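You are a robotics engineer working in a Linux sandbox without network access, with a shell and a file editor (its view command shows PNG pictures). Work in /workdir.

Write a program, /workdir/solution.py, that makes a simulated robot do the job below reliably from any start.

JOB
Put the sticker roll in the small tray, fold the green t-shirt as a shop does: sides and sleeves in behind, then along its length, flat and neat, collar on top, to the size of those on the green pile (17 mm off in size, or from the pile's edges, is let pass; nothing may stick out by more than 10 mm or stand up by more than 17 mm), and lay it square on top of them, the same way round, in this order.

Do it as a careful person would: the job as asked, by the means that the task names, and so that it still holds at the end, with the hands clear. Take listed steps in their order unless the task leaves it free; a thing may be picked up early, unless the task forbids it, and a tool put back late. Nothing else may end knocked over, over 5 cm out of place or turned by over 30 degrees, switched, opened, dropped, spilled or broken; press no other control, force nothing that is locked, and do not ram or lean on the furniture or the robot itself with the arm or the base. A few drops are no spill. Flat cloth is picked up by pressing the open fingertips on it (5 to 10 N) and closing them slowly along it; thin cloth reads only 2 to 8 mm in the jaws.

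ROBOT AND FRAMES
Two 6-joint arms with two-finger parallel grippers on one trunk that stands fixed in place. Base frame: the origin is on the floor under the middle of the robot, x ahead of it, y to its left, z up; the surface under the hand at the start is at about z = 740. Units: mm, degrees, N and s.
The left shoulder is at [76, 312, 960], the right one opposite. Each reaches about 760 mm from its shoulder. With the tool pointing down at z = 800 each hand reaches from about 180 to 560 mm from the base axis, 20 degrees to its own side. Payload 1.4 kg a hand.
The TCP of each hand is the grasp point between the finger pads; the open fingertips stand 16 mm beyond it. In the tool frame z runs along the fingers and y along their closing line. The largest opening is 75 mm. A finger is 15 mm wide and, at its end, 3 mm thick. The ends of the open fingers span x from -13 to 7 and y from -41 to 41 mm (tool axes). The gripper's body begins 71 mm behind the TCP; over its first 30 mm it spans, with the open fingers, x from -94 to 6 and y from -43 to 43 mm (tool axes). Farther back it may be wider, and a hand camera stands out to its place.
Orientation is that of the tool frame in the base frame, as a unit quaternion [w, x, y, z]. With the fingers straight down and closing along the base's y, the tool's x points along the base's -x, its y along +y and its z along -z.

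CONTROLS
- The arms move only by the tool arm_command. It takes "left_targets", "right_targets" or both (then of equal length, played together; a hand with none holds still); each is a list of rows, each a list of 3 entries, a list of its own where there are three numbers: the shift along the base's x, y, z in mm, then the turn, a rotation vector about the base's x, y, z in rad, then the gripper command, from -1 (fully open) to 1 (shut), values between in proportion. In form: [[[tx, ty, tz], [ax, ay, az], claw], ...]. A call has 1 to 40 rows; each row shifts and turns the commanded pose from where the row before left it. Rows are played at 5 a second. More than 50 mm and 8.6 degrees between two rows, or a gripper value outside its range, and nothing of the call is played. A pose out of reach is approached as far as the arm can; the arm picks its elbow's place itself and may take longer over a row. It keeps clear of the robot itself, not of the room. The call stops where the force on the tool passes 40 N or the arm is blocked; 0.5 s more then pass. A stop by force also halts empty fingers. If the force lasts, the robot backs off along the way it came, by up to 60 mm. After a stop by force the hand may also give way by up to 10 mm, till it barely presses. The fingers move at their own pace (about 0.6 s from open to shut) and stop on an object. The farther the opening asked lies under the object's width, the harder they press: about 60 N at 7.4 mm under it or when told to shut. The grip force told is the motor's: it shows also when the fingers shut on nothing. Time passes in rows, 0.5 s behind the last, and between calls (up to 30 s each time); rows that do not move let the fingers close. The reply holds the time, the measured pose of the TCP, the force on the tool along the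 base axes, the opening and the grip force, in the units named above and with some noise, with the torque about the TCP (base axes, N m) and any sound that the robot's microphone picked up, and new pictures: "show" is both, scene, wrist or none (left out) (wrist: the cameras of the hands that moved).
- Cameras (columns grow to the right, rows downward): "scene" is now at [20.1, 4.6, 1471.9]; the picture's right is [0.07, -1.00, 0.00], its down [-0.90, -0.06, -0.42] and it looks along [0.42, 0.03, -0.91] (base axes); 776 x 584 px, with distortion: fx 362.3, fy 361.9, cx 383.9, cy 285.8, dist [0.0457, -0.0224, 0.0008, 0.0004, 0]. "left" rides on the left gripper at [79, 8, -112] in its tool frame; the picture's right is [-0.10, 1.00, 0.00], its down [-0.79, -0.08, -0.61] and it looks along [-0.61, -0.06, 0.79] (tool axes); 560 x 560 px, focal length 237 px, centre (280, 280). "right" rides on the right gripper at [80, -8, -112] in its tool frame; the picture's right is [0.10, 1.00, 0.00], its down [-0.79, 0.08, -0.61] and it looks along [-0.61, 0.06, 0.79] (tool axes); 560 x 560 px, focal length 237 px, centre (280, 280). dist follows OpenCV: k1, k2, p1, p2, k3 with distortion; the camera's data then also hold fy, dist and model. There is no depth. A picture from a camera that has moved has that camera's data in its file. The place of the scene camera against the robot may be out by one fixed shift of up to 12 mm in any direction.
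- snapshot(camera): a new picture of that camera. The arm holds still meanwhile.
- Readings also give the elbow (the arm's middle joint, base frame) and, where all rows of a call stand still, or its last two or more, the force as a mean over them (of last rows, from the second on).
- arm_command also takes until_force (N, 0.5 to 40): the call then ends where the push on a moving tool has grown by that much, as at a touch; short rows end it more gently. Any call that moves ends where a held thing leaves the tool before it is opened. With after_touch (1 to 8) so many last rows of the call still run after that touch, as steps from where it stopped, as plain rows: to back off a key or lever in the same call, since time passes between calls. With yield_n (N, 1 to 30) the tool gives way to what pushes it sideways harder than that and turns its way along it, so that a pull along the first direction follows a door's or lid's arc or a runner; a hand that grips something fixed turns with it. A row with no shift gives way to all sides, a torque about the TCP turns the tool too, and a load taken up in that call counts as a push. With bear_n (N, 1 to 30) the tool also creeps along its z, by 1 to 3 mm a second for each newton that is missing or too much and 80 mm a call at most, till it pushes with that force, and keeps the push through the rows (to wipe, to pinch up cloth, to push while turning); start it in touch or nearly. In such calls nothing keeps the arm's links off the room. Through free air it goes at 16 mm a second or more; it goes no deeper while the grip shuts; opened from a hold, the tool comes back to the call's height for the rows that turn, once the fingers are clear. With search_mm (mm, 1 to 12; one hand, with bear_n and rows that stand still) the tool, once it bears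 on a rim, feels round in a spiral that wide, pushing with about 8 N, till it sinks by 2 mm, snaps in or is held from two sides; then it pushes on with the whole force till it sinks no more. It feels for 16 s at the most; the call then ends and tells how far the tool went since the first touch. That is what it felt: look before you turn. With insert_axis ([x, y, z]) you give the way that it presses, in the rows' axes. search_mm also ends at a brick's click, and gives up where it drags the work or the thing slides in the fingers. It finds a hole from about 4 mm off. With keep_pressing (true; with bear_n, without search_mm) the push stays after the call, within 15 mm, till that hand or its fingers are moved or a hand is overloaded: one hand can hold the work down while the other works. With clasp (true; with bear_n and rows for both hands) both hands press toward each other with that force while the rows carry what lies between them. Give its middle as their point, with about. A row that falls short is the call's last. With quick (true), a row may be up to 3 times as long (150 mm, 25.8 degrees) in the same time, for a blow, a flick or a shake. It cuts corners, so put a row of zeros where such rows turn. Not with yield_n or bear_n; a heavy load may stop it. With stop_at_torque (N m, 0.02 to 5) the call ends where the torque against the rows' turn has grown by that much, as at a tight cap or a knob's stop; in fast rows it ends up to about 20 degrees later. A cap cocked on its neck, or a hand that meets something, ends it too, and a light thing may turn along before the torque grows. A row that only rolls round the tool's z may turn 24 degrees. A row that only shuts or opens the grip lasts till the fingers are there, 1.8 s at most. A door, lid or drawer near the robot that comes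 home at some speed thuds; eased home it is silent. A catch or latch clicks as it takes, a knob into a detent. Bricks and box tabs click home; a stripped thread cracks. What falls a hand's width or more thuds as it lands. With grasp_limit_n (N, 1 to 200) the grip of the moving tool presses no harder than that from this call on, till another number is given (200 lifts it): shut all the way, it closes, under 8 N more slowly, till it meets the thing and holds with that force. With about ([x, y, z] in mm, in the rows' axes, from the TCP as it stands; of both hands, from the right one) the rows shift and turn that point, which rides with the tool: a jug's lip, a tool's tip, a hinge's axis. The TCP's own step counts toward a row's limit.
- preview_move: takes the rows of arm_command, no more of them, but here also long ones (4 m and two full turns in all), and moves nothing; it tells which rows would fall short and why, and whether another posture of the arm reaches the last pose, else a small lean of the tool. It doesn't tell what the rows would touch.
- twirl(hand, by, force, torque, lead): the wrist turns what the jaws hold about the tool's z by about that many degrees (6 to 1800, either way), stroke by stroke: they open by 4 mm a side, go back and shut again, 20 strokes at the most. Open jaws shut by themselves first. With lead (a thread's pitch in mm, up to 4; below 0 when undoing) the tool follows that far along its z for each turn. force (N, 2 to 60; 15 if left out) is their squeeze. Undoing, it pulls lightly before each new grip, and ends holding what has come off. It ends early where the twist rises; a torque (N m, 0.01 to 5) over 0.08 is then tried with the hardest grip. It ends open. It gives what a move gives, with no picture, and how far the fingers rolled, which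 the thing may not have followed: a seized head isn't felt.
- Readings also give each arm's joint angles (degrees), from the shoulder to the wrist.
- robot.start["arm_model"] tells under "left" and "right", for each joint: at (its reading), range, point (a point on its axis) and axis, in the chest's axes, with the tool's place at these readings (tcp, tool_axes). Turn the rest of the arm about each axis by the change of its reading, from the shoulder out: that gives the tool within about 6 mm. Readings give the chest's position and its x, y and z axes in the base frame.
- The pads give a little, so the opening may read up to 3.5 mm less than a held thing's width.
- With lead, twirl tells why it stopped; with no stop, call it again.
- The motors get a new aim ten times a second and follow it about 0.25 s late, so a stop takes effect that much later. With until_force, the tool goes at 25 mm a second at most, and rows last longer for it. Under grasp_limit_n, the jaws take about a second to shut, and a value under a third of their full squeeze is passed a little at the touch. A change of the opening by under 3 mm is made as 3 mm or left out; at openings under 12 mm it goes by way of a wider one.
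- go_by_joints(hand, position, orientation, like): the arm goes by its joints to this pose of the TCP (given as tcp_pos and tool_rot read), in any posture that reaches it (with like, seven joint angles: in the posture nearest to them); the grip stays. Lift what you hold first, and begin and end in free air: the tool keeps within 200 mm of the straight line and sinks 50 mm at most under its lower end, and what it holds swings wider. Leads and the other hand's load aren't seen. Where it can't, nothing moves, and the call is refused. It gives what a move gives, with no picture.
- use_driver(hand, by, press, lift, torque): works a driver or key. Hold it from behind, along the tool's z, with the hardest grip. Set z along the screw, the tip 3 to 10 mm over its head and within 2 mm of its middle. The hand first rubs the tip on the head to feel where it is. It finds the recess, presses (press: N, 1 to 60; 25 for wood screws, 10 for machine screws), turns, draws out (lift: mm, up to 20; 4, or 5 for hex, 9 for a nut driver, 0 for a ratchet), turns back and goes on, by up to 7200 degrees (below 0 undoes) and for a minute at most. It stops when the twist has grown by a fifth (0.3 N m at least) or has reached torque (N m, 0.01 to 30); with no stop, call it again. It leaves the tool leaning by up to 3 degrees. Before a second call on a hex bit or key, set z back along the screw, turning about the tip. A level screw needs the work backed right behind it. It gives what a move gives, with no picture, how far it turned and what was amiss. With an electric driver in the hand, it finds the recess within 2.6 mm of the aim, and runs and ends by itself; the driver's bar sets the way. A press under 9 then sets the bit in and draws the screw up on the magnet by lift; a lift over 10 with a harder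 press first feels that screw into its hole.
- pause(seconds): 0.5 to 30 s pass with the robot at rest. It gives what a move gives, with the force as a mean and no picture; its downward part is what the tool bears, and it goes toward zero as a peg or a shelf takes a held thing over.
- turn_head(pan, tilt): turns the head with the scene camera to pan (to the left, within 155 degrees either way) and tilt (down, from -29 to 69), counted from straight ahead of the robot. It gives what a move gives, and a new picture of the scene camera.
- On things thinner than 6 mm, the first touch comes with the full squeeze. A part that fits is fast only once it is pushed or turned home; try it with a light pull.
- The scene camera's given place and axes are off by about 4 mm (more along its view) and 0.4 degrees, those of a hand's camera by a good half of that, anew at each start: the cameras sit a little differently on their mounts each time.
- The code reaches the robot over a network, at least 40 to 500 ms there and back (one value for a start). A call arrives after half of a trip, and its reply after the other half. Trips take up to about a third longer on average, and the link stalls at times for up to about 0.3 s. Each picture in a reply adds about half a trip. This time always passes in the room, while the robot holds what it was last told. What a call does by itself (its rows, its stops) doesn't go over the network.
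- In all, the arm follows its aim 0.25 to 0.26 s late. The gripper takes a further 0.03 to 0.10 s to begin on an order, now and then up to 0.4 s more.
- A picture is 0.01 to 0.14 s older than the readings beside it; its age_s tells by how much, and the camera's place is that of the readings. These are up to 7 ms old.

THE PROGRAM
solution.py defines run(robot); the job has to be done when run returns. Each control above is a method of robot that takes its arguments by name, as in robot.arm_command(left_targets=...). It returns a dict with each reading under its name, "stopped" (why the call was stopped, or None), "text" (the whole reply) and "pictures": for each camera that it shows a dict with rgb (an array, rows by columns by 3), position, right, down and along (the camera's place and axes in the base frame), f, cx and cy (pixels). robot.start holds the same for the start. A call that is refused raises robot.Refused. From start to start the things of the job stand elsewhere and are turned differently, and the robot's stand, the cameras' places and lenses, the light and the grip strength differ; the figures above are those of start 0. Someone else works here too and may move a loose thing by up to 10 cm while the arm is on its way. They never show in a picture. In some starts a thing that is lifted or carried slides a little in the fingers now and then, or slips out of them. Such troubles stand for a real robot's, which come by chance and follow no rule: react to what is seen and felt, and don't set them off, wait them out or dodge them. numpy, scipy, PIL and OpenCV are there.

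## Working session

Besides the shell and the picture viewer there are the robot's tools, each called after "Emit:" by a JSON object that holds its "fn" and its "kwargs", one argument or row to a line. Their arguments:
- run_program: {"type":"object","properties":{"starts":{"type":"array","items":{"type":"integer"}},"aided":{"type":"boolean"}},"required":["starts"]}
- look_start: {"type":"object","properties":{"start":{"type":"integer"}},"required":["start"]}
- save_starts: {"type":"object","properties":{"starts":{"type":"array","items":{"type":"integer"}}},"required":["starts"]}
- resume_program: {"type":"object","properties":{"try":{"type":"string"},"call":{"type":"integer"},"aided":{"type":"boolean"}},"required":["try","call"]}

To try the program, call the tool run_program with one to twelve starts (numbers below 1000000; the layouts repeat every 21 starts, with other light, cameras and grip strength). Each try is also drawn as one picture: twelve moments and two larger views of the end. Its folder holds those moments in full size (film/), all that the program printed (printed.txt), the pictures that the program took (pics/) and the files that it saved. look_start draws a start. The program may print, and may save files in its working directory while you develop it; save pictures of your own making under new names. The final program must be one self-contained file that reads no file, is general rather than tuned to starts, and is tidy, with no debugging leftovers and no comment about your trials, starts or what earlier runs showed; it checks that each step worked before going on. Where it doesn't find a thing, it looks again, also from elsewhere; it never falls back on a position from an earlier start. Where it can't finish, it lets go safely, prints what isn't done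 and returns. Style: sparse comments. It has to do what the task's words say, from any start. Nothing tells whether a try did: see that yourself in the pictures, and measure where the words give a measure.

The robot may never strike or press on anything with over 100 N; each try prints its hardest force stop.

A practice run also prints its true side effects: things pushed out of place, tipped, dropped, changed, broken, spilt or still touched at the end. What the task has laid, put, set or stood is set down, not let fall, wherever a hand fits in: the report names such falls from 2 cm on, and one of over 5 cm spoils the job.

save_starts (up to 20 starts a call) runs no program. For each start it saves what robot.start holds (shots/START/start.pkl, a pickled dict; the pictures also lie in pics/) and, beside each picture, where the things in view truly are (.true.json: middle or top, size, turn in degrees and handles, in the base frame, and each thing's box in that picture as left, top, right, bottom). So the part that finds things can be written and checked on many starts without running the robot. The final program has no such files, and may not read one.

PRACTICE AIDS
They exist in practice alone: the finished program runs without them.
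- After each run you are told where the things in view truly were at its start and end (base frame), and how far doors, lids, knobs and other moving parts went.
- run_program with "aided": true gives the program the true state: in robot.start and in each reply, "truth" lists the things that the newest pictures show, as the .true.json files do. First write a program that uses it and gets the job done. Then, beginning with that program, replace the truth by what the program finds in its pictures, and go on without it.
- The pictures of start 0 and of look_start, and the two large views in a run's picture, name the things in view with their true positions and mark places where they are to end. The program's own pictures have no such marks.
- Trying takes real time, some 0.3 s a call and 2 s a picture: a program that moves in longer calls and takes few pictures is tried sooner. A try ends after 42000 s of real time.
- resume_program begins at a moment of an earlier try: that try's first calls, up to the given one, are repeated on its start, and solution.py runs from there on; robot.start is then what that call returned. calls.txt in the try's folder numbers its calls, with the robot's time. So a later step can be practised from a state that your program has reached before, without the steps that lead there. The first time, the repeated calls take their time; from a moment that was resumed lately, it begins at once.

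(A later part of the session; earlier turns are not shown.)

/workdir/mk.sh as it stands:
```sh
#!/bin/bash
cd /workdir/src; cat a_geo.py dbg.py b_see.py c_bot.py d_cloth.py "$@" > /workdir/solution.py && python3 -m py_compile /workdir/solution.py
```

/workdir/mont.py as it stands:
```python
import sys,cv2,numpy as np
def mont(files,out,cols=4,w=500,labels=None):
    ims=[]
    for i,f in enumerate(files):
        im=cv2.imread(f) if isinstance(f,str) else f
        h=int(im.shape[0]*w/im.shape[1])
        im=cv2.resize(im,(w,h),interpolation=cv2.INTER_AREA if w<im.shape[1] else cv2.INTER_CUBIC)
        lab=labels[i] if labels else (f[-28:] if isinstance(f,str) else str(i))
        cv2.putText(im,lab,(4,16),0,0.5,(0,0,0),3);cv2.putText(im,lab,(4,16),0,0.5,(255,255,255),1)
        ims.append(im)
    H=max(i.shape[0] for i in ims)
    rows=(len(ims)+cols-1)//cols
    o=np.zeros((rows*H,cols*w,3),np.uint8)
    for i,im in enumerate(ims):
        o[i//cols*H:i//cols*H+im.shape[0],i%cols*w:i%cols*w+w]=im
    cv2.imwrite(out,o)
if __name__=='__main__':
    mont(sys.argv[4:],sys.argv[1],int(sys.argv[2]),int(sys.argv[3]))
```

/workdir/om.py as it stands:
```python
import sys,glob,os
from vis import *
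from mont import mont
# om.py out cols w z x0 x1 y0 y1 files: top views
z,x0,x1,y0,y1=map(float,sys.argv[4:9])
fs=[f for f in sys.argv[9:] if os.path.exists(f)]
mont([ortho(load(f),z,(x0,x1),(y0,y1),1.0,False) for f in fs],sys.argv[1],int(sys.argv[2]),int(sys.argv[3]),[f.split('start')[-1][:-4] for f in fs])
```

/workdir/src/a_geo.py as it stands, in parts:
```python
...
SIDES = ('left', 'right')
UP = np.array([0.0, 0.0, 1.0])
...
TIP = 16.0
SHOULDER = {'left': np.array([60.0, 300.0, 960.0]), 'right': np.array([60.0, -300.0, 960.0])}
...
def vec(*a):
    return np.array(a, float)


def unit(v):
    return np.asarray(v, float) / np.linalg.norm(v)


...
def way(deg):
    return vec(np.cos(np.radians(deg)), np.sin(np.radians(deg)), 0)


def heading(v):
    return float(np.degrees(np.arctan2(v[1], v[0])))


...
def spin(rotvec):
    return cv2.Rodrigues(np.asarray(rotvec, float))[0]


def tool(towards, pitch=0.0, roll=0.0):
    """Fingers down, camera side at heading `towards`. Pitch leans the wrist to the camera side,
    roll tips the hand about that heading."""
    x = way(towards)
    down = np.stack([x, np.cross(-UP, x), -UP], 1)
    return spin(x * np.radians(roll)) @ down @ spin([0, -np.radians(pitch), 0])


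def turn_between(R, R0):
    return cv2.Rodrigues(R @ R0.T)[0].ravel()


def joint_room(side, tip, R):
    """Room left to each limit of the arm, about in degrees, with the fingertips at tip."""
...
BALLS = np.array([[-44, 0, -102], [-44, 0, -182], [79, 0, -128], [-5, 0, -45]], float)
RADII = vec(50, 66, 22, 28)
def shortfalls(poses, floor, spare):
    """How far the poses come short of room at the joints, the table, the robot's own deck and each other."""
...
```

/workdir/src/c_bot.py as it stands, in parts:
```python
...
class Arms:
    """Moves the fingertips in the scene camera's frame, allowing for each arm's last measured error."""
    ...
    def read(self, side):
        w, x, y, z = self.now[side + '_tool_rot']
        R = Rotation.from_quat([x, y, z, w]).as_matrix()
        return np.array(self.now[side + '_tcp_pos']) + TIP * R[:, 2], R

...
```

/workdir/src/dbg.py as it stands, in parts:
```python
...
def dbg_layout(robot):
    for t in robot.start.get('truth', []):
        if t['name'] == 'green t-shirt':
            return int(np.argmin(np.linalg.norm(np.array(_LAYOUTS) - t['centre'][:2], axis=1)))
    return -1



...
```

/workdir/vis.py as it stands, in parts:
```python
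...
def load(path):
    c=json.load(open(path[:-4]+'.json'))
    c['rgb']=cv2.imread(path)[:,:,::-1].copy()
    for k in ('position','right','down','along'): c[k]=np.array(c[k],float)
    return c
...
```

```bash
cd /workdir && python3 om.py /tmp/a.png 4 440 748 230 620 -230 330 runs/009_start{0,1,2,3,4,5,6,7,8,10,12}/map2.png runs/009_start13/map1.png
```

```text
(no output)
```

View /tmp/a.png

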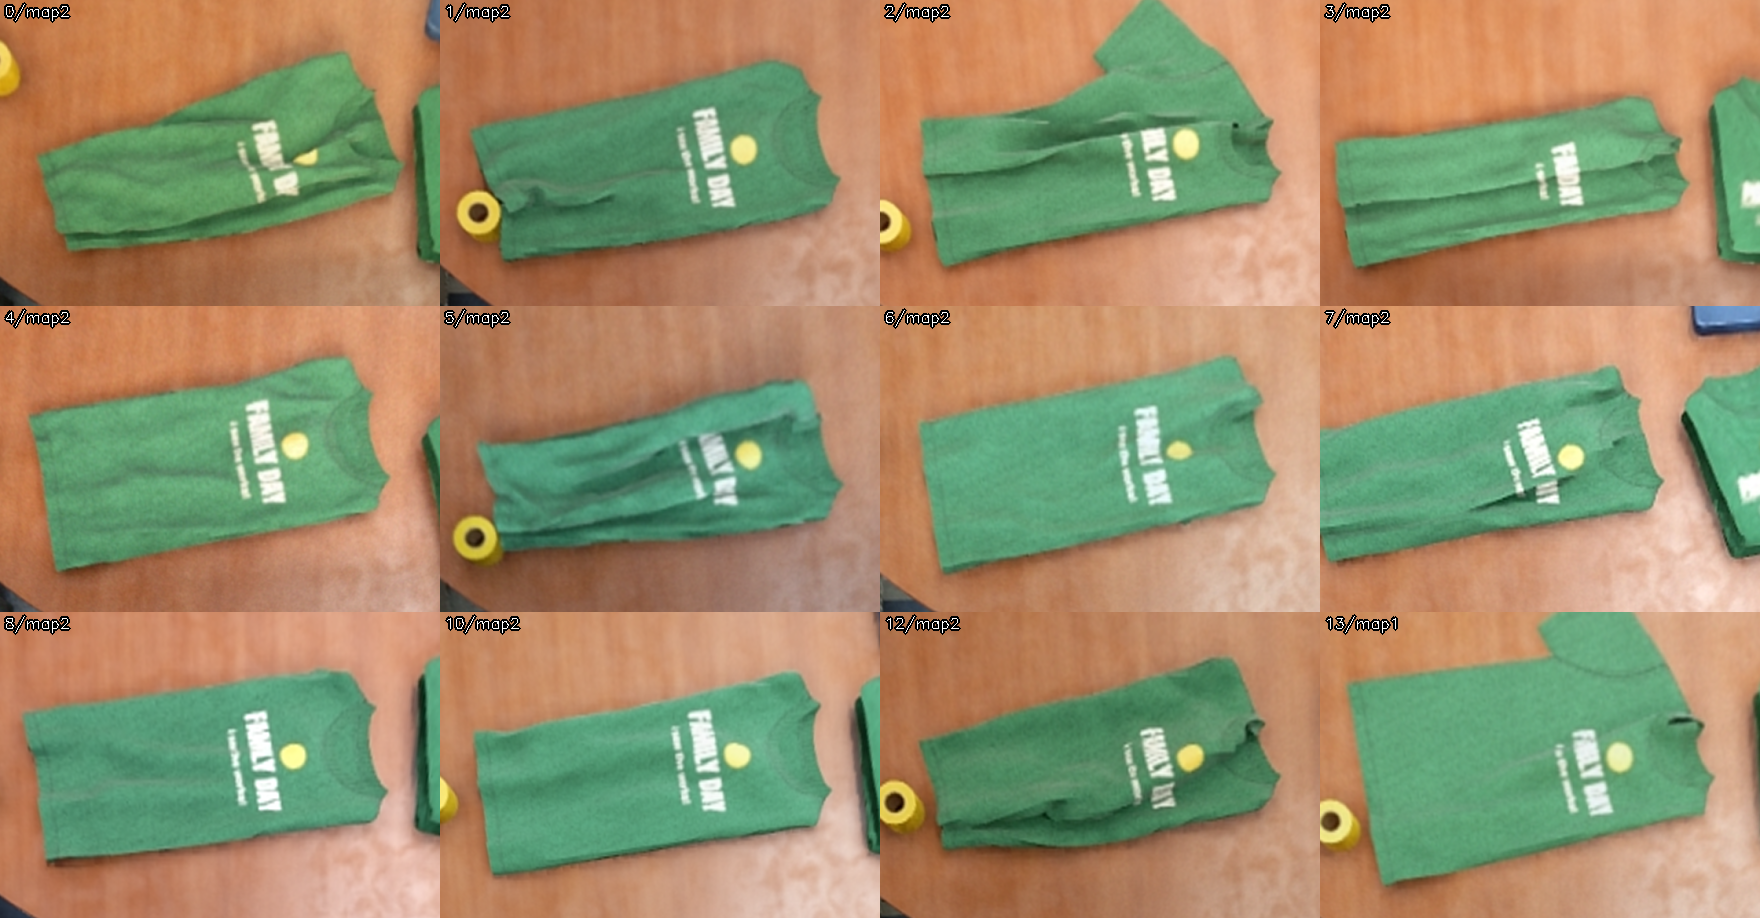

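```bash
cd /workdir && python3 - <<'EOF'
import pickle
s=pickle.load(open('shots/0/start.pkl','rb'))
for j in s['arm_model']['left']['joints'] if isinstance(s['arm_model']['left'],dict) and 'joints' in s['arm_model']['left'] else [s['arm_model']['left']]: print(j)
EOF
cat > src/x2.py <<'EOF'


def rows_to(state, goals):
    tip0, R0 = state
    rows = []
    for tip, R in goals:
        rows.append([(tip - TIP * R[:, 2] - tip0 + TIP * R0[:, 2]).tolist(), turn_between(R, R0).tolist(), 0.6])
        tip0, R0 = tip, R
    return rows


def run(robot):
    arms = Arms(robot)
    rng = np.random.default_rng(dbg_layout(robot))
    start = {s: arms.read(s) for s in SIDES}
    out = []

    def sample_R(s, tip):
        for _ in range(200):
            az = heading(SHOULDER[s] - tip)
            R = spin(way(az + 90 + rng.normal() * 55) * np.radians(abs(rng.normal()) * 32)) @ tool(az + rng.uniform(-112, 112))
            if min(joint_room(s, tip, R)) > 4:
                return R
        return None

    while len(out) < 330:
        kind = rng.choice(['arms', 'arms', 'arms', 'arms', 'deck', 'joint'])
        if kind == 'arms':
            c = vec(rng.uniform(330, 500), rng.uniform(-330, 100), rng.uniform(750, 1000))
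            v = way(rng.uniform(5, 100))
            tips = {'left': c + 50 * v, 'right': c - 50 * v}
            Rs = {s: sample_R(s, tips[s]) for s in SIDES}
            if any(R is None for R in Rs.values()):
                continue
            d = {'left': unit(vec(-0.3, 1, 0)), 'right': unit(vec(0.1, -1, 0))}
            goals = {s: [(tips[s] + d[s] * f, Rs[s]) for f in np.linspace(105, -10, 39)] for s in SIDES}
            goals = {s: [(goals[s][0][0] + 60 * d[s], Rs[s])] + goals[s] for s in SIDES}
        elif kind == 'deck':
            s = rng.choice(SIDES)
            tip = vec(240, rng.uniform(-250, 330) * (1 if s == 'left' else -1), rng.uniform(745, 850))
            R = sample_R(s, tip + vec(60, 0, 0))
            if R is None or (s == 'left' and tip[1] < 100):
                s = 'right'
                tip[1] = rng.uniform(-420, 80)
                R = sample_R(s, tip + vec(60, 0, 0))
            if R is None:
                continue
            goals = {s: [(tip + vec(f, 0, 0), R) for f in np.linspace(160, -60, 40)]}
        else:
            s = rng.choice(SIDES)
            tip = vec(rng.uniform(330, 520), rng.uniform(150, 330) * (1 if s == 'left' else -1), rng.uniform(750, 1000))
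            R = sample_R(s, tip)
            if R is None:
                continue
            w, d = rng.normal(size=3) * 0.02, vec(rng.uniform(0, 5), 0, rng.uniform(-1, 2))
            goals = {s: [(tip + d * f, spin(w * f) @ R) for f in range(40)]}
        if any(min(joint_room(s, *g[0])) < 2 for s, g in goals.items()):
            continue
        try:
            r = robot.preview_move(**{s + '_targets': rows_to(start[s], g) for s, g in goals.items()})
        except robot.Refused as e:
            continue
        out.append((kind, goals, r['text']))
    _pickle.dump(out, open('prev.pkl', 'wb'))
EOF
./mk.sh x2.py
```

```text
{'at': [-37.16, 4.59, 0.0, 99.4, 75.37, 90.91, -36.94], 'range': [[-148.0, 173.0], [-88.0, 118.0], [0.0, 0.0], [2.0, 175.0], [-88.0, 88.0], [2.0, 178.0], [-118.0, 118.0]], 'point': [[60.0, 300.0, -40.9], [76.0, 312.1, 0.0], [76.0, 312.1, 0.0], [92.8, 324.8, 263.2], [293.8, 477.2, 262.1], [325.9, 501.6, 188.6], [294.4, 478.4, 152.8]], 'axis': [[0.0, 0.0, -1.0], [-0.604, 0.797, 0.0], [0.0, 0.0, 0.0], [-0.604, 0.797, 0.0], [-0.604, 0.797, 0.0], [0.7969, 0.604, 0.0111], [0.0007, -0.0193, 0.9998]], 'slides': [False, False, False, False, False, False, False], 'tcp': [250.3, 480.7, 21.9], 'tool_axes': [[-1.0, -0.0039, 0.0007], [-0.0038, 0.9998, 0.0193], [-0.0007, 0.0193, -0.9998]]}
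```

Emit:
{"fn": "run_program", "kwargs": {
  "starts": [0,1,2],
  "aided": true
}}

```text
start 0: the program ran to its end; ended at 124 s after 330 calls; force stops 0; side effects: none; picture: runs/010_start0/film.png
truly, at the start (base frame, mm): sticker roll middle [529.0, 326.0, 754.0], turned 89.0 degrees; green t-shirt middle [449.0, 51.0, 742.0], its own corners (two of the hem, then the upper outer ends) [[615.0, 283.0, 742.0], [282.0, 283.0, 742.0], [196.0, -63.0, 743.0], [701.0, -63.0, 743.0]], the middle of its top edge [448.0, -151.0, 742.0], 100% lying open; folded green t-shirt middle [395.0, -293.0, 771.0], turned -88.0 degrees; folded green t-shirt middle [396.0, -287.0, 750.0], turned -91.0 degrees; small tray middle [611.0, -279.0, 751.0], turned 167.0 degrees
truly, at the end (base frame, mm): sticker roll middle [529.0, 326.0, 754.0], turned 89.0 degrees; green t-shirt middle [449.0, 51.0, 742.0], its own corners (two of the hem, then the upper outer ends) [[615.0, 283.0, 742.0], [282.0, 283.0, 742.0], [196.0, -63.0, 743.0], [701.0, -63.0, 743.0]], the middle of its top edge [448.0, -151.0, 742.0], 100% lying open; folded green t-shirt middle [395.0, -293.0, 771.0], turned -88.0 degrees; folded green t-shirt middle [396.0, -287.0, 750.0], turned -91.0 degrees; small tray middle [611.0, -279.0, 751.0], turned 167.0 degrees

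start 1: the program ran to its end; ended at 39 s after 330 calls; force stops 0; side effects: none; picture: runs/010_start1/film.png
truly, at the start (base frame, mm): sticker roll middle [339.0, 261.0, 754.0], turned 170.0 degrees; prize dish top [627.0, -376.0, 744.0], turned -180.0 degrees; green t-shirt middle [427.0, -12.0, 742.0], its own corners (two of the hem, then the upper outer ends) [[577.0, 231.0, 742.0], [245.0, 208.0, 742.0], [184.0, -144.0, 743.0], [687.0, -109.0, 743.0]], the middle of its top edge [442.0, -214.0, 742.0], 100% lying open; folded green t-shirt middle [424.0, -375.0, 771.0], turned -83.0 degrees; folded green t-shirt middle [424.0, -367.0, 750.0], turned -86.0 degrees; small tray middle [627.0, -376.0, 751.0], turned -180.0 degrees
truly, at the end (base frame, mm): sticker roll middle [339.0, 261.0, 754.0], turned 170.0 degrees; prize dish top [627.0, -376.0, 744.0], turned -180.0 degrees; green t-shirt middle [427.0, -12.0, 742.0], its own corners (two of the hem, then the upper outer ends) [[577.0, 231.0, 742.0], [245.0, 208.0, 742.0], [184.0, -144.0, 743.0], [687.0, -109.0, 743.0]], the middle of its top edge [442.0, -214.0, 742.0], 100% lying open; folded green t-shirt middle [424.0, -375.0, 771.0], turned -83.0 degrees; folded green t-shirt middle [424.0, -367.0, 750.0], turned -86.0 degrees; small tray middle [627.0, -376.0, 751.0], turned -180.0 degrees

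start 2: the program ran to its end; ended at 48 s after 330 calls; force stops 0; side effects: none; picture: runs/010_start2/film.png
truly, at the start (base frame, mm): sticker roll middle [323.0, 312.0, 754.0], turned 46.0 degrees; prize dish top [631.0, -318.0, 744.0], turned -166.0 degrees; green t-shirt middle [405.0, 5.0, 742.0], its own corners (two of the hem, then the upper outer ends) [[525.0, 264.0, 742.0], [198.0, 202.0, 742.0], [179.0, -155.0, 743.0], [675.0, -60.0, 743.0]], the middle of its top edge [443.0, -194.0, 742.0], 100% lying open; folded green t-shirt middle [423.0, -343.0, 771.0], turned -85.0 degrees; folded green t-shirt middle [421.0, -342.0, 750.0], turned -88.0 degrees
truly, at the end (base frame, mm): sticker roll middle [323.0, 312.0, 754.0], turned 46.0 degrees; prize dish top [631.0, -318.0, 744.0], turned -166.0 degrees; green t-shirt middle [405.0, 5.0, 742.0], its own corners (two of the hem, then the upper outer ends) [[525.0, 264.0, 742.0], [198.0, 202.0, 742.0], [179.0, -155.0, 743.0], [675.0, -60.0, 743.0]], the middle of its top edge [443.0, -194.0, 742.0], 100% lying open; folded green t-shirt middle [423.0, -343.0, 771.0], turned -85.0 degrees; folded green t-shirt middle [421.0, -342.0, 750.0], turned -88.0 degrees
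```

```bash
cd /workdir && cat > t7.py <<'EOF'
import pickle,re,numpy as np,collections
exec(open('src/a_geo.py').read())
D=sum([pickle.load(open(f'runs/010_start{k}/prev.pkl','rb')) for k in range(3)],[])
S=[];C=collections.Counter()
for kind,goals,text in D:
    m=re.findall(r'(left|right) hand would fall short: row ([\d, ]+) \(row (\d+): ([^;]*); short by ([\d.]+) mm and ([\d.]+)',text)
    if not m: S.append((kind,goals,None,None,None,0)); C[kind,'ok']+=1; continue
    m.sort(key=lambda x:int(x[2])); side,rows,first,why,mm,deg=m[0]
    first=int(first); C[kind,why[:40],first>2]+=1
    S.append((kind,goals,side,first-1,why,(float(mm),float(deg))))
pickle.dump(S,open('prev_s.pkl','wb'))
if __name__=='__main__':
    for k,v in sorted(C.items(),key=str): print(k,v)
    J=collections.defaultdict(list)
    for kind,goals,side,i,why,sh in S:
        if why and i>2 and 'meet' not in why:
            J[why[:30]].append(np.r_[joint_room(side,*goals[side][i]),sh])
    for w,a in J.items():
        a=np.array(a); print(w,len(a)); 
        for r in a[:7]: print('   ',r.round(1))
    print([s[5] for s in S if s[4] and 'other arm' in s[4] and s[3]>2][:30])
EOF
python3 t7.py
```

```text
(np.str_('arms'), "the arm would meet the robot's body", False) 5
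(np.str_('arms'), "the arm would meet the robot's body", True) 1
(np.str_('arms'), 'ok') 623
(np.str_('arms'), 'the arm would meet the other arm', False) 2
(np.str_('arms'), 'the arm would meet the other arm', True) 19
(np.str_('deck'), "the arm would meet the robot's body", True) 131
(np.str_('deck'), 'ok') 3
(np.str_('deck'), 'the arm would meet the other arm', False) 21
(np.str_('deck'), 'the arm would meet the other arm', True) 3
(np.str_('joint'), "the arm can't take that pose from this p", True) 2
(np.str_('joint'), 'joint 4 at its end (1 is at the shoulder', True) 80
(np.str_('joint'), 'joint 6 at its end (1 is at the shoulder', True) 30
(np.str_('joint'), 'ok') 68
(np.str_('joint'), 'the arm would meet the other arm', False) 1
(np.str_('joint'), 'the arm would meet the other arm', True) 1
joint 4 at its end (1 is at th 78
    [  7.  127.5  -1.8  54.   94.4  62.7   4.    1. ]
    [ 17.7 112.9  -4.   53.8  77.7  58.6   5.    2. ]
    [203.4   1.4 -10.6  49.6  50.8  53.9   2.    3. ]
    [  7.7 126.2  -3.   73.8  85.   72.7   3.    2. ]
    [  1.4 139.   -8.   38.8  64.6  75.9   4.    2. ]
    [ -6.8 158.   -8.2  22.1  80.3  84.5   6.    2. ]
    [ -2.7 158.  -10.7  39.5 110.2  61.3   4.    2. ]
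joint 6 at its end (1 is at th 30
    [120.4  41.3  75.4  50.9  -5.8  82.3   4.    5. ]
    [154.8  24.1  81.4  72.3  -2.4  80.8   4.    3. ]
    [105.1  49.5   7.7  48.5  -3.7  72.    5.    4. ]
    [147.9  27.5  83.3  56.3  -3.9  80.4   4.    4. ]
    [55.5 79.9  2.1 13.7 -6.6 44.4  2.   3. ]
    [53.7 81.2 14.8 33.9 -3.5 49.5  3.   3. ]
    [59.1 77.4 79.3 64.7 -3.  77.1  6.   3. ]
the arm can't take that pose f 2
    [ -8.8 158.   10.3  54.6  87.2  79.9   7.    2. ]
    [ -3.6 158.   12.9  57.8  73.3  77.    5.    1. ]
[(3.0, 0.0), (3.0, 0.0), (3.0, 0.0), (3.0, 0.0), (3.0, 0.0), (3.0, 0.0), (3.0, 0.0), (3.0, 0.0), (3.0, 0.0), (3.0, 0.0), (3.0, 0.0), (3.0, 0.0), (3.0, 0.0), (3.0, 0.0), (4.0, 0.0), (7.0, 0.0), (7.0, 0.0), (3.0, 0.0), (3.0, 0.0), (3.0, 0.0), (3.0, 4.0), (3.0, 0.0), (3.0, 0.0)]
```

```bash
cd /workdir && python3 - <<'EOF'
import pickle,collections,re
D=pickle.load(open('runs/010_start0/prev.pkl','rb'))
C=collections.Counter(re.sub(r'[\d., -]+',' ',t)[:150] for k,g,t in D if k=='arms')
for k,v in C.most_common(8): print(v,k)
EOF
```

```text
215 every row is in reach
5 right hand would fall short: row (row : the arm would meet the other arm; short by mm and degrees; another posture of the arm reaches the last pose)
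1 right hand would fall short: row (row : the arm would meet the robot's body; short by mm and degrees; no clear posture reaches the last pose from here
1 left hand would fall short: row (row : the arm would meet the other arm; short by mm and degrees; another posture of the arm reaches the last pose)
ri
1 left hand would fall short: row (row : the arm would meet the robot's body; short by mm and degrees; no clear posture reaches the last pose from here;
1 left hand would fall short: row (row : the arm would meet the other arm; short by mm and degrees; another posture of the arm reaches the last pose)
1 left hand would fall short: row (row : the arm would meet the other arm; short by mm and degrees; no clear posture reaches the last pose from here)
```

```bash
cd /workdir && python3 - <<'EOF'
import pickle,numpy as np
exec(open('src/a_geo.py').read())
S=pickle.load(open('prev_s.pkl','rb'))
def gap(g,i):
    b=[g[s][i][0]+BALLS@g[s][i][1].T for s in SIDES]
    d=np.linalg.norm(b[0][:,None]-b[1],axis=2)
    return (d-RADII[:,None]-RADII).min(), d.min()
ok=np.array([gap(g,39)+(np.linalg.norm(g['left'][39][0]-g['right'][39][0]),) for k,g,s,i,w,sh in S if k=='arms' and s is None])
print(np.percentile(ok,[0,5,25,50,75,100],axis=0).round())
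for k,g,s,i,w,sh in S:
    if k=='arms' and s and 'other' in w: print(s,i,sh,np.round(gap(g,i)),g['left'][i][0].round(),g['right'][i][0].round())
EOF
```

```text
[[-117.    7.   80.]
 [ -80.   29.   80.]
 [ -37.   52.   83.]
 [  -5.   79.   88.]
 [  25.  103.   96.]
 [  97.  153.  104.]]
right 32 (3.0, 0.0) [-41.  59.] [ 525. -203.  758.] [ 437. -263.  758.]
right 24 (3.0, 0.0) [ 10. 110.] [ 412. -139.  864.] [ 342. -262.  864.]
right 33 (3.0, 0.0) [-49.  23.] [ 398. -266.  800.] [ 351. -368.  800.]
left 1 (10.0, 0.0) [ 13. 129.] [434.  64. 754.] [ 380. -172.  754.]
right 32 (3.0, 0.0) [-10.  90.] [399. -21. 967.] [ 326. -106.  967.]
left 15 (3.0, 0.0) [  2. 120.] [413. 160. 858.] [339.  20. 858.]
right 34 (3.0, 0.0) [-57.  15.] [493.  -0. 814.] [ 482. -110.  814.]
left 34 (3.0, 0.0) [-23.  77.] [ 449. -218.  825.] [ 373. -291.  825.]
right 36 (3.0, 0.0) [-6. 82.] [393.  39. 883.] [406. -59. 883.]
left 7 (3.0, 0.0) [-11.  77.] [423. 128. 788.] [358. -58. 788.]
left 24 (3.0, 0.0) [ 10. 123.] [352. 162. 955.] [341.  -4. 955.]
right 37 (3.0, 0.0) [-30.  42.] [384. -91. 912.] [ 321. -162.  912.]
right 32 (3.0, 0.0) [-10.  78.] [419.  -4. 778.] [ 391. -121.  778.]
right 25 (3.0, 0.0) [ 21. 109.] [373. -18. 937.] [ 322. -159.  937.]
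right 25 (3.0, 0.0) [ -5. 101.] [325. -60. 758.] [ 342. -223.  758.]
left 1 (8.0, 0.0) [ 59. 175.] [333. 211. 922.] [336. -87. 922.]
right 12 (3.0, 0.0) [ 20. 152.] [330. 159. 802.] [364. -81. 802.]
left 26 (3.0, 0.0) [  7. 110.] [468. -33. 964.] [ 449. -186.  964.]
left 18 (3.0, 0.0) [-12. 110.] [ 526. -113.  878.] [ 452. -250.  878.]
left 25 (3.0, 0.0) [-10.  68.] [521. 131. 970.] [434.  59. 970.]
right 32 (3.0, 0.0) [  9. 116.] [398.  45. 854.] [319. -32. 854.]
```

```bash
cd /workdir && cat > t8.py <<'EOF'
import pickle,numpy as np,sys
exec(open('src/a_geo.py').read())
S=pickle.load(open('prev_s.pkl','rb'))
def keypts(side,tip,R):
    x,z=R[:,0],R[:,2]
    W=tip-44*x-182.3*z; w=W-SHOULDER[side]; r=math.hypot(w[0],w[1]); e=vec(w[0]/r,w[1]/r,0)
    pitch=math.atan2(z@e,-z[2]); f=e*math.sin(pitch)-UP*math.cos(pitch); o=e*math.cos(pitch)+UP*math.sin(pitch)
    K=W-74*f; r,h=r-74*math.sin(pitch)-20,w[2]+74*math.cos(pitch)
    span=math.hypot(r,h); bend=math.acos(min(1,(span**2-264.**2-252.2**2)/(2*264*252.2)))
    sh=math.atan2(r,h)-math.atan2(252.2*math.sin(bend),264+252.2*math.cos(bend))
    E=SHOULDER[side]+e*(20+264*math.sin(sh))+UP*264*math.cos(sh)
    d=unit(E-K)
    return dict(tip=tip-10*z,fing=tip-50*z-8*x,cam=tip+79*x-128*z,body=tip-44*x-102*z,bodyb=tip-80*x-102*z,mot=tip-44*x-140*z,W=W,M=W+60*o,K=K,KM=K+50*o,F1=K+60*d,F2=K+120*d,F3=K+180*d,E=E)
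names=list(keypts('left',vec(400,0,800),tool(180)))
def dist(g,i):
    b=[np.array(list(keypts(s,*g[s][i]).values())) for s in SIDES]
    return np.linalg.norm(b[0][:,None]-b[1],axis=2)
if __name__=='__main__':
    ok=np.array([dist(g,i) for k,g,s,j,w,sh in S if k=='arms' and s is None for i in (39,34,29)])
    print('      '+' '.join('%5s'%n for n in names))
    m=ok.min(0); m=np.minimum(m,m.T)
    for n,r in zip(names,m): print('%5s'%n,' '.join('%5.0f'%v for v in r))
    for k,g,s,i,w,sh in S:
        if k=='arms' and s and 'other' in w and i>2:
            d=dist(g,i); q=d-m; a,b=np.unravel_index(q.argmin(),q.shape); a2,b2=np.unravel_index(d.argmin(),d.shape)
            print(names[a],names[b],round(d[a,b]),round(q[a,b]),'|',names[a2],names[b2],round(d.min()))
EOF
python3 t8.py
```

```text
        tip  fing   cam  body bodyb   mot     W     M     K    KM    F1    F2    F3     E
  tip    76    50    33    17    22    47    87    98   137   155   177   205   235   257
 fing    50    46    22     8    10    21    58    79   104   123   148   182   202   231
  cam    33    22    13     7     5     7    21    13    30    63    40    69   124   181
 body    17     8     7    13     7    13    19    48    72    74   103   141   161   207
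bodyb    22    10     5     7     6    13    15    25    61    71    99   133   158   190
  mot    47    21     7    13    13    10    13    29    46    50    85   115   142   179
    W    87    58    21    19    15    13     8     4    28    46    63    82   126   142
    M    98    79    13    48    25    29     4     7    22    19    45    54   101   121
    K   137   104    30    72    61    46    28    22    16    15    14    32    68    95
   KM   155   123    63    74    71    50    46    19    15    15    14    38    57    63
   F1   177   148    40   103    99    85    63    45    14    14    38    55    71   117
   F2   205   182    69   141   133   115    82    54    32    38    55    88   113   151
   F3   235   202   124   161   158   142   126   101    68    57    71   113   166   198
    E   257   231   181   207   190   179   142   121    95    63   117   151   198   261
bodyb bodyb 19 14 | bodyb bodyb 19
bodyb bodyb 68 62 | bodyb bodyb 68
body cam 23 16 | body cam 23
tip tip 113 37 | M W 74
mot M 93 64 | W M 76
cam body 15 8 | cam body 15
tip tip 108 32 | bodyb bodyb 39
tip tip 104 28 | M cam 45
W cam 77 57 | M M 67
M M 70 63 | M M 70
tip tip 99 23 | cam bodyb 37
tip tip 120 44 | cam mot 72
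M cam 53 40 | M cam 53
mot M 82 53 | body bodyb 68
M M 71 64 | M M 71
M bodyb 58 33 | M bodyb 58
M M 72 65 | M M 72
bodyb fing 37 27 | bodyb fing 37
tip tip 111 35 | W M 82
```

```bash
cd /workdir && python3 - <<'EOF'
s=open('src/x2.py').read()
s=s.replace("""            goals = {s: [(tips[s] + d[s] * f, Rs[s]) for f in np.linspace(105, -10, 39)] for s in SIDES}
            goals = {s: [(goals[s][0][0] + 60 * d[s], Rs[s])] + goals[s] for s in SIDES}
""","""            mover = rng.choice(SIDES)
            goals = {s: [(tips[s] + d[s] * f * (s == mover), Rs[s]) for f in np.arange(240, -61, -12)] for s in SIDES}
            goals = {s: [(tips[s] + d[s] * (260 if s == mover else 80), Rs[s])] + goals[s] for s in SIDES}
""").replace("['arms', 'arms', 'arms', 'arms', 'deck', 'joint']","['arms']").replace("< 330","< 1200")
open('src/x2.py','w').write(s)
EOF
./mk.sh x2.py
```

```text
(no output)
```

Emit:
{"fn": "run_program", "kwargs": {
  "starts": [1],
  "aided": true
}}

```text
start 1: the program crashed; ended at 93 s after 777 calls; force stops 0; side effects: none; picture: runs/011_start1/film.png
truly, at the start (base frame, mm): sticker roll middle [339.0, 261.0, 754.0], turned 170.0 degrees; prize dish top [627.0, -376.0, 744.0], turned -180.0 degrees; green t-shirt middle [427.0, -12.0, 742.0], its own corners (two of the hem, then the upper outer ends) [[577.0, 231.0, 742.0], [245.0, 208.0, 742.0], [184.0, -144.0, 743.0], [687.0, -109.0, 743.0]], the middle of its top edge [442.0, -214.0, 742.0], 100% lying open; folded green t-shirt middle [424.0, -375.0, 771.0], turned -83.0 degrees; folded green t-shirt middle [424.0, -367.0, 750.0], turned -86.0 degrees; small tray middle [627.0, -376.0, 751.0], turned -180.0 degrees
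truly, at the end (base frame, mm): sticker roll middle [339.0, 261.0, 754.0], turned 170.0 degrees; prize dish top [627.0, -376.0, 744.0], turned -180.0 degrees; green t-shirt middle [427.0, -12.0, 742.0], its own corners (two of the hem, then the upper outer ends) [[577.0, 231.0, 742.0], [245.0, 208.0, 742.0], [184.0, -144.0, 743.0], [687.0, -109.0, 743.0]], the middle of its top edge [442.0, -214.0, 742.0], 100% lying open; folded green t-shirt middle [424.0, -375.0, 771.0], turned -83.0 degrees; folded green t-shirt middle [424.0, -367.0, 750.0], turned -86.0 degrees; small tray middle [627.0, -376.0, 751.0], turned -180.0 degrees
Traceback (most recent call last):
  File "solution.py", line 705, in run
    Rs = {s: sample_R(s, tips[s]) for s in SIDES}
             ~~~~~~~~^^^^^^^^^^^^
  File "solution.py", line 695, in sample_R
    if min(joint_room(s, tip, R)) > 4:
           ~~~~~~~~~~^^^^^^^^^^^
  File "solution.py", line 74, in joint_room
    bend = math.acos(min(1, (span ** 2 - 264.0 ** 2 - 252.2 ** 2) / (2 * 264.0 * 252.2)))
ValueError: math domain error
```

```bash
cd /workdir && sed -i 's/bend = math.acos(min(1, \(.*\)))$/bend = math.acos(max(-1, min(1, \1)))/' src/a_geo.py && grep -n 'bend = ' src/a_geo.py && python3 - <<'EOF'
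s=open('src/x2.py').read()
s=s.replace("""    while len(out) < 1200:""","""    if dbg_layout(robot) != 1:
        cmd = dict(start)
        robot.turn_head(pan=0, tilt=60)
        anchor = None
        for n in range(150):
            rows = {}
            paths = {}
            for s in SIDES:
                sg = 1 if s == 'left' else -1
                for _ in range(1000):
                    tip0, R0 = cmd[s]
                    if n % 5 == 0:
                        tip = vec(rng.uniform(310, 580), rng.uniform(150, 350) * sg, rng.uniform(830, 1000))
                        R = sample_R(s, tip)
                        if R is None:
                            continue
                    else:
                        k = rng.choice([3, 8, 25])
                        tip, R = tip0 + rng.normal(size=3) * k, spin(rng.normal(size=3) * k * 0.004) @ R0
                    d, w = tip - tip0, turn_between(R, R0)
                    if tip[2] > 825 and tip[1] * sg > 140 and all(shortfalls({s: (tip0 + d * f, spin(w * f) @ R0)}, 790, 3).max() == 0 for f in (0.2, 0.4, 0.6, 0.8, 1)):
                        break
                paths[s] = (tip0, R0, d, w)
            m = int(max(max(np.linalg.norm(d) / 30, np.degrees(np.linalg.norm(w)) / 7) for _, _, d, w in paths.values())) + 1
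            goals = {s: [(t + d * (i + 1) / m, spin(w * (i + 1) / m) @ R) for i in range(m)] for s, (t, R, d, w) in paths.items()}
            r = robot.arm_command(**{s + '_targets': rows_to(cmd[s], g) for s, g in goals.items()})
            cmd = {s: goals[s][-1] for s in SIDES}
            out.append((goals, {k: v for k, v in r.items() if k not in ('pictures', 'truth')}))
            if 'short' in r['text'] or r['stopped']:
                break
        _pickle.dump((start, {k: v for k, v in robot.start.items() if k != 'pictures'}, out), open('moves.pkl', 'wb'))
        return
    while len(out) < 1200:""")
open('src/x2.py','w').write(s)
EOF
./mk.sh x2.py
```

```text
74:    bend = math.acos(max(-1, min(1, (span ** 2 - 264.0 ** 2 - 252.2 ** 2) / (2 * 264.0 * 252.2))))
```

Emit:
{"fn": "run_program", "kwargs": {
  "starts": [1,0,2],
  "aided": true
}}

```text
start 1: the program ran to its end; ended at 142 s after 1200 calls; force stops 0; side effects: none; picture: runs/012_start1/film.png
truly, at the start (base frame, mm): sticker roll middle [339.0, 261.0, 754.0], turned 170.0 degrees; prize dish top [627.0, -376.0, 744.0], turned -180.0 degrees; green t-shirt middle [427.0, -12.0, 742.0], its own corners (two of the hem, then the upper outer ends) [[577.0, 231.0, 742.0], [245.0, 208.0, 742.0], [184.0, -144.0, 743.0], [687.0, -109.0, 743.0]], the middle of its top edge [442.0, -214.0, 742.0], 100% lying open; folded green t-shirt middle [424.0, -375.0, 771.0], turned -83.0 degrees; folded green t-shirt middle [424.0, -367.0, 750.0], turned -86.0 degrees; small tray middle [627.0, -376.0, 751.0], turned -180.0 degrees
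truly, at the end (base frame, mm): sticker roll middle [339.0, 261.0, 754.0], turned 170.0 degrees; prize dish top [627.0, -376.0, 744.0], turned -180.0 degrees; green t-shirt middle [427.0, -12.0, 742.0], its own corners (two of the hem, then the upper outer ends) [[577.0, 231.0, 742.0], [245.0, 208.0, 742.0], [184.0, -144.0, 743.0], [687.0, -109.0, 743.0]], the middle of its top edge [442.0, -214.0, 742.0], 100% lying open; folded green t-shirt middle [424.0, -375.0, 771.0], turned -83.0 degrees; folded green t-shirt middle [424.0, -367.0, 750.0], turned -86.0 degrees; small tray middle [627.0, -376.0, 751.0], turned -180.0 degrees

start 0: the program ran to its end; ended at 270 s after 151 calls; force stops 0; side effects: none; picture: runs/012_start0/film.png
truly, at the start (base frame, mm): sticker roll middle [529.0, 326.0, 754.0], turned 89.0 degrees; green t-shirt middle [449.0, 51.0, 742.0], its own corners (two of the hem, then the upper outer ends) [[615.0, 283.0, 742.0], [282.0, 283.0, 742.0], [196.0, -63.0, 743.0], [701.0, -63.0, 743.0]], the middle of its top edge [448.0, -151.0, 742.0], 100% lying open; folded green t-shirt middle [395.0, -293.0, 771.0], turned -88.0 degrees; folded green t-shirt middle [396.0, -287.0, 750.0], turned -91.0 degrees; small tray middle [611.0, -279.0, 751.0], turned 167.0 degrees
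truly, at the end (base frame, mm): sticker roll middle [529.0, 326.0, 754.0], turned 89.0 degrees; prize dish top [611.0, -279.0, 744.0], turned 167.0 degrees; green t-shirt middle [449.0, 51.0, 742.0], its own corners (two of the hem, then the upper outer ends) [[615.0, 283.0, 742.0], [282.0, 283.0, 742.0], [196.0, -63.0, 743.0], [701.0, -63.0, 743.0]], the middle of its top edge [448.0, -151.0, 742.0], 100% lying open; folded green t-shirt middle [395.0, -293.0, 771.0], turned -88.0 degrees; folded green t-shirt middle [396.0, -287.0, 750.0], turned -91.0 degrees; small tray middle [611.0, -279.0, 751.0], turned 167.0 degrees

start 2: the program ran to its end; ended at 236 s after 151 calls; force stops 0; side effects: none; picture: runs/012_start2/film.png
truly, at the start (base frame, mm): sticker roll middle [323.0, 312.0, 754.0], turned 46.0 degrees; prize dish top [631.0, -318.0, 744.0], turned -166.0 degrees; green t-shirt middle [405.0, 5.0, 742.0], its own corners (two of the hem, then the upper outer ends) [[525.0, 264.0, 742.0], [198.0, 202.0, 742.0], [179.0, -155.0, 743.0], [675.0, -60.0, 743.0]], the middle of its top edge [443.0, -194.0, 742.0], 100% lying open; folded green t-shirt middle [423.0, -343.0, 771.0], turned -85.0 degrees; folded green t-shirt middle [421.0, -342.0, 750.0], turned -88.0 degrees
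truly, at the end (base frame, mm): sticker roll middle [323.0, 312.0, 754.0], turned 46.0 degrees; prize dish top [631.0, -318.0, 744.0], turned -166.0 degrees; green t-shirt middle [405.0, 5.0, 742.0], its own corners (two of the hem, then the upper outer ends) [[525.0, 264.0, 742.0], [198.0, 202.0, 742.0], [179.0, -155.0, 743.0], [675.0, -60.0, 743.0]], the middle of its top edge [443.0, -194.0, 742.0], 100% lying open; folded green t-shirt middle [423.0, -343.0, 771.0], turned -85.0 degrees; folded green t-shirt middle [421.0, -342.0, 750.0], turned -88.0 degrees; small tray middle [631.0, -318.0, 751.0], turned -166.0 degrees
```

```bash
cd /workdir && cat > t9.py <<'EOF'
import pickle,re,numpy as np,collections
from t8 import *
def parse(D):
    out=[]
    for kind,goals,text in D:
        m=re.findall(r'(left|right) hand would fall short: row ([\d, ]+) \(row (\d+): ([^;]*); short by ([\d.]+) mm and ([\d.]+)',text)
        if not m: out.append((goals,None,len(next(iter(goals.values()))),None,0)); continue
        m.sort(key=lambda x:int(x[2])); side,rows,first,why,mm,deg=m[0]
        out.append((goals,side,int(first)-1,why,float(mm)))
    return out
A=parse(pickle.load(open('runs/012_start1/prev.pkl','rb')))
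print(collections.Counter((w and w[:30],i>2) for g,s,i,w,mm in A))
def K(g,i): return np.array([list(keypts(s,*g[s][i]).values()) for s in SIDES])
free=[];hit=[]
for g,s,i,w,mm in A:
    if i>2:
        free+= [K(g,j) for j in range(max(2,i-8),i,2)]+[K(g,i-1)]
        if w and 'other' in w: hit.append(K(g,i))
free=np.array(free);hit=np.array(hit)
pickle.dump((names,free,hit),open('coll.pkl','wb'))
df=np.linalg.norm(free[:,0,:,None]-free[:,1,None],axis=3); dh=np.linalg.norm(hit[:,0,:,None]-hit[:,1,None],axis=3)
print(len(df),len(dh))
m=np.percentile(df,0.1,axis=0); m=np.minimum(m,m.T)
print('      '+' '.join('%5s'%n for n in names))
for n,r in zip(names,m): print('%5s'%n,' '.join('%5.0f'%v for v in r))
def res(r):
    Rr=r[:,None]+r
    return np.r_[np.minimum((df-Rr).min((1,2)),0)*0.5,np.maximum((dh-Rr).min((1,2))+3,0)]
r=least_squares(res,np.full(len(names),35.),loss='soft_l1',f_scale=5).x
print(dict(zip(names,r.round())))
Rr=r[:,None]+r
print('free gap',np.percentile((df-Rr).min((1,2)),[0,1,5,25,50]).round(),'hit gap',np.percentile((dh-Rr).min((1,2)),[5,25,50,75,95,99,100]).round())
EOF
python3 t9.py
```

```text
Counter({('the arm would meet the other a', True): 648, (None, True): 399, ('the arm is stretched', True): 80, ("the arm can't take that pose f", True): 41, ("the arm would meet the robot's", False): 17, ('joint 4 at its end (1 is at th', True): 8, ("the arm would meet the robot's", True): 4, ('joint 4 at its end (1 is at th', False): 2, ('the arm would meet the other a', False): 1})
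5873 648
        tip  fing   cam  body bodyb   mot     W     M     K    KM    F1    F2    F3     E
  tip    43    51    43    51    41    81   115   121   183   186   223   233   242   269
 fing    51    46    28    41    34    69   106    98   170   164   200   212   225   255
  cam    43    28    19    16    15    31    47    48    86    87   116   145   158   189
 body    51    41    16    50    33    73   102    86   146   138   165   167   185   219
bodyb    41    34    15    33    19    46    71    65   118   121   137   145   168   206
  mot    81    69    31    73    46    84   101    76   138   117   151   147   163   192
    W   115   106    47   102    71   101   107    74   131   102   134   123   138   162
    M   121    98    48    86    65    76    74    69    92    84    85    80    99   133
    K   183   170    86   146   118   138   131    92   126    87   115    97   105   135
   KM   186   164    87   138   121   117   102    84    87    84    68    56    69   104
   F1   223   200   116   165   137   151   134    85   115    68   147   137   148   176
   F2   233   212   145   167   145   147   123    80    97    56   137   187   192   214
   F3   242   225   158   185   168   163   138    99   105    69   148   192   234   259
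    E   269   255   189   219   206   192   162   133   135   104   176   214   259   306
{'tip': np.float64(23.0), 'fing': np.float64(19.0), 'cam': np.float64(11.0), 'body': np.float64(9.0), 'bodyb': np.float64(13.0), 'mot': np.float64(30.0), 'W': np.float64(39.0), 'M': np.float64(40.0), 'K': np.float64(59.0), 'KM': np.float64(34.0), 'F1': np.float64(5.0), 'F2': np.float64(9.0), 'F3': np.float64(14.0), 'E': np.float64(45.0)}
free gap [-21.  -9.  -3.  13.  36.] hit gap [-19. -13.  -9.  -4.  10.  24.  40.]
```

```bash
cd /workdir && cat > t10.py <<'EOF'
import pickle,numpy as np
from scipy.optimize import least_squares
names,free,hit=pickle.load(open('coll.pkl','rb'))
ix={n:i for i,n in enumerate(names)}
def frames(P):
    g=lambda n:P[:,:,ix[n]]
    z=(g('body')-g('W'))/80.3; x=(g('body')-g('bodyb'))/36; y=np.cross(z,x); W=g('W')
    f=(W-g('K'))/74; o=(g('M')-W)/60; n=np.cross(f,o); d=(g('F1')-g('K'))/60
    return W,x,y,z,f,o,n,d,g('K')
def balls(F,p):
    W,x,y,z,f,o,n,d,K=F
    B=[W+44*x+165*z, W+p[0]*x+p[1]*z, W+p[2]*x+p[3]*z+p[4]*y, W+p[2]*x+p[3]*z-p[4]*y, W+p[5]*x+p[3]*z+p[4]*y, W+p[5]*x+p[3]*z-p[4]*y, W+p[6]*z, W+p[7]*o+p[8]*f, W+p[9]*o+p[10]*f, K+p[11]*n, K-p[11]*n, K+p[12]*d, K+p[13]*d]
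    r=np.array([p[14],p[15],p[16],p[16],p[16],p[16],p[17],p[18],p[19],p[20],p[20],p[21],p[21]])
    return np.stack(B,2),r
def gap(F,p):
    B,r=balls(F,p); return (np.linalg.norm(B[:,0,:,None]-B[:,1,None],axis=3)-r[:,None]-r).min((1,2))
Ff,Fh=frames(free[::2]),frames(hit)
p0=np.array([30,125,-30,80,20,30,35,60,0,50,-45,20,60,120, 18,28,28,38,38,35,40,35.])
res=lambda p:np.r_[np.minimum(gap(Ff,p),0)*0.7,np.maximum(gap(Fh,p)+3,0),(p-p0)*0.15]
p=least_squares(res,p0,loss='soft_l1',f_scale=8,max_nfev=40).x
print(p.round())
print('free gap',np.percentile(gap(Ff,p),[0,1,5,25,50]).round(),'hit gap',np.percentile(gap(Fh,p),[5,25,50,75,95,99,100]).round())
# deck
from t8 import S,keypts,vec
H=[];Fr=[]
for k,g,s,i,w,sh in S:
    if k=='deck' and w and 'body' in w and i>2:
        P=np.array(list(keypts(s,*g[s][i]).values())); H.append([P,P])
        for j in range(max(1,i-6),i): P=np.array(list(keypts(s,*g[s][j]).values())); Fr.append([P,P])
H=np.array(H);Fr=np.array(Fr)
def dgap(P,q):
    B,r=balls(frames(P),p); c=np.concatenate([B[:,0],P[:,0,ix['cam'],None]],1); r=np.r_[r,q[3]]
    return (np.hypot(np.maximum(c[...,0]-q[0],0),np.maximum(np.maximum(c[...,2]-q[1],q[2]-c[...,2]),0))-r)
q=least_squares(lambda q:np.r_[np.minimum(dgap(Fr,q).min(1),0),np.maximum(dgap(H,q).min(1)+2,0)],[150,900,850,15],loss='soft_l1',f_scale=5).x
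print('deck',q.round(),np.percentile(dgap(Fr,q).min(1),[0,1,5,25]).round(),np.percentile(dgap(H,q).min(1),[5,50,75,95,100]).round(),np.bincount(dgap(H,q).argmin(1)))
EOF
python3 t10.py
cat > t11.py <<'EOF'
import pickle,numpy as np
exec(open('src/a_geo.py').read())
def ik(side,tip,R):
    x,z=R[:,0],R[:,2]
    w=tip-44*x-182.3*z-SHOULDER[side]; r=math.hypot(w[0],w[1]); e,n=vec(w[0]/r,w[1]/r,0),vec(-w[1]/r,w[0]/r,0)
    pitch=math.atan2(z@e,-z[2]); x0=-(e*math.cos(pitch)+UP*math.sin(pitch)); roll=math.atan2(-x0@R[:,1],x0@x)
    r,h=r-74*math.sin(pitch)-20,w[2]+74*math.cos(pitch); span=math.hypot(r,h)
    bend=math.acos(min(1,(span**2-264.**2-252.2**2)/(2*264*252.2)))
    sh=math.atan2(r,h)-math.atan2(252.2*math.sin(bend),264+252.2*math.cos(bend))
    return np.array([-heading(e),math.degrees(sh),math.degrees(bend)+13.8,166.2-math.degrees(pitch+sh+bend),math.degrees(math.asin(z@n)),math.degrees(roll)])
def rd(r,s):
    w,x,y,z=r[s+'_tool_rot']; R=Rotation.from_quat([x,y,z,w]).as_matrix(); return np.array(r[s+'_tcp_pos'])+16*R[:,2],R
if __name__=='__main__':
  for k in (0,2):
    start,r0,out=pickle.load(open(f'runs/012_start{k}/moves.pkl','rb'))
    for s in SIDES:
        qc=np.array([ik(s,*start[s])]+[ik(s,*g[s][-1]) for g,r in out]); qm=np.array([ik(s,*start[s])]+[ik(s,*rd(r,s)) for g,r in out])
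        qp=np.array([ik(s,*(g[s][-2] if len(g[s])>1 else (out[i-1][0][s][-1] if i else start[s]))) for i,(g,r) in enumerate(out)])
        e=(qm-qc)[1:]; d=qc[1:]-qp
        print(k,s,'check',(ik(s,*rd(out[5][1],s))).round(1),out[5][1][s+'_joint angles'])
        for j in range(6):
            up,dn=d[:,j]>1.0,d[:,j]<-1.0
            print('   j',j+1,'up %.2f±%.2f down %.2f±%.2f  all sd %.2f'%(e[up,j].mean(),e[up,j].std(),e[dn,j].mean(),e[dn,j].std(),e[:,j].std()))
        E=np.array([rd(r,s)[0]-g[s][-1][0] for g,r in out]); print('   cart',E.mean(0).round(1),E.std(0).round(1))
EOF
python3 t11.py
```

```text
[109. 134. -34. 104.  42.  93.  14.  61.  11.  57. -25.   2.  64. 199.
   4.  13.  11.  38.  37.  39.  57.  34.]
free gap [-30. -11.  -4.   6.  19.] hit gap [-18. -13.  -9.  -3.  11.  21.  49.]
deck [150. 904. 876.   1.] [-23. -13. -11.  -1.] [-11.  -1.  15.  37.  46.] [ 0  7  8  8 32 20 17  0  0  1  2  0  0 36]
0 left check [-10.   42.7  55.6  70.8 -39.1 -83.2] [-9.9, 42.6, 0.0, 55.7, 70.7, 51.0, 83.3]
   j 1 up -0.39±0.12 down 0.27±0.11  all sd 0.31
   j 2 up -0.55±0.33 down 0.78±0.35  all sd 0.68
   j 3 up -0.85±0.35 down 0.37±0.56  all sd 0.71
   j 4 up -0.19±0.45 down 0.75±0.47  all sd 0.60
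   j 5 up -0.54±0.25 down 0.48±0.23  all sd 0.51
   j 6 up -0.28±0.19 down 0.52±0.23  all sd 0.41
   cart [-0.2  0.1  0.2] [2.  1.8 3.6]
0 right check [20.4 42.2 88.5 28.6 35.3 93.9] [-20.4, 42.2, 0.0, 88.4, 28.8, 54.7, 93.9]
   j 1 up -0.18±0.13 down 0.27±0.12  all sd 0.23
   j 2 up -0.61±0.34 down 0.82±0.25  all sd 0.70
   j 3 up -0.10±0.31 down 1.21±0.37  all sd 0.68
   j 4 up -1.01±0.34 down -0.07±0.33  all sd 0.54
   j 5 up -0.42±0.19 down 0.46±0.25  all sd 0.46
   j 6 up -0.34±0.20 down 0.45±0.18  all sd 0.39
   cart [-0.7 -0.2 -2.8] [2.  1.4 3.5]
2 left check [  2.6  34.8  69.4  75.3   0.4 -14.7] [2.7, 34.8, 0.0, 69.4, 75.4, 90.5, 14.8]
   j 1 up -0.30±0.24 down 0.30±0.17  all sd 0.31
   j 2 up -0.51±0.40 down 1.01±0.41  all sd 0.78
   j 3 up -0.93±0.54 down 0.27±0.55  all sd 0.71
   j 4 up -0.06±0.57 down 0.88±0.48  all sd 0.65
   j 5 up -0.54±0.37 down 0.30±0.41  all sd 0.54
   j 6 up -0.33±0.31 down 0.46±0.31  all sd 0.43
   cart [-0.1 -0.  -0.9] [1.9 1.6 3.9]
2 right check [-26.5  17.1  95.2  40.1 -50.2  -5.6] [26.5, 17.1, 0.0, 95.2, 40.1, 140.2, -5.7]
   j 1 up -0.12±0.26 down 0.47±0.36  all sd 0.41
   j 2 up -0.63±0.59 down 0.86±0.54  all sd 0.88
   j 3 up -0.47±0.78 down 0.58±0.90  all sd 0.97
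   j 4 up -0.16±0.82 down 0.61±0.83  all sd 0.88
   j 5 up -0.58±0.55 down 0.34±0.66  all sd 0.77
   j 6 up -1.19±0.81 down -0.23±0.76  all sd 0.84
   cart [-0.8 -1.6 -1.3] [2.1 1.9 3.7]
```

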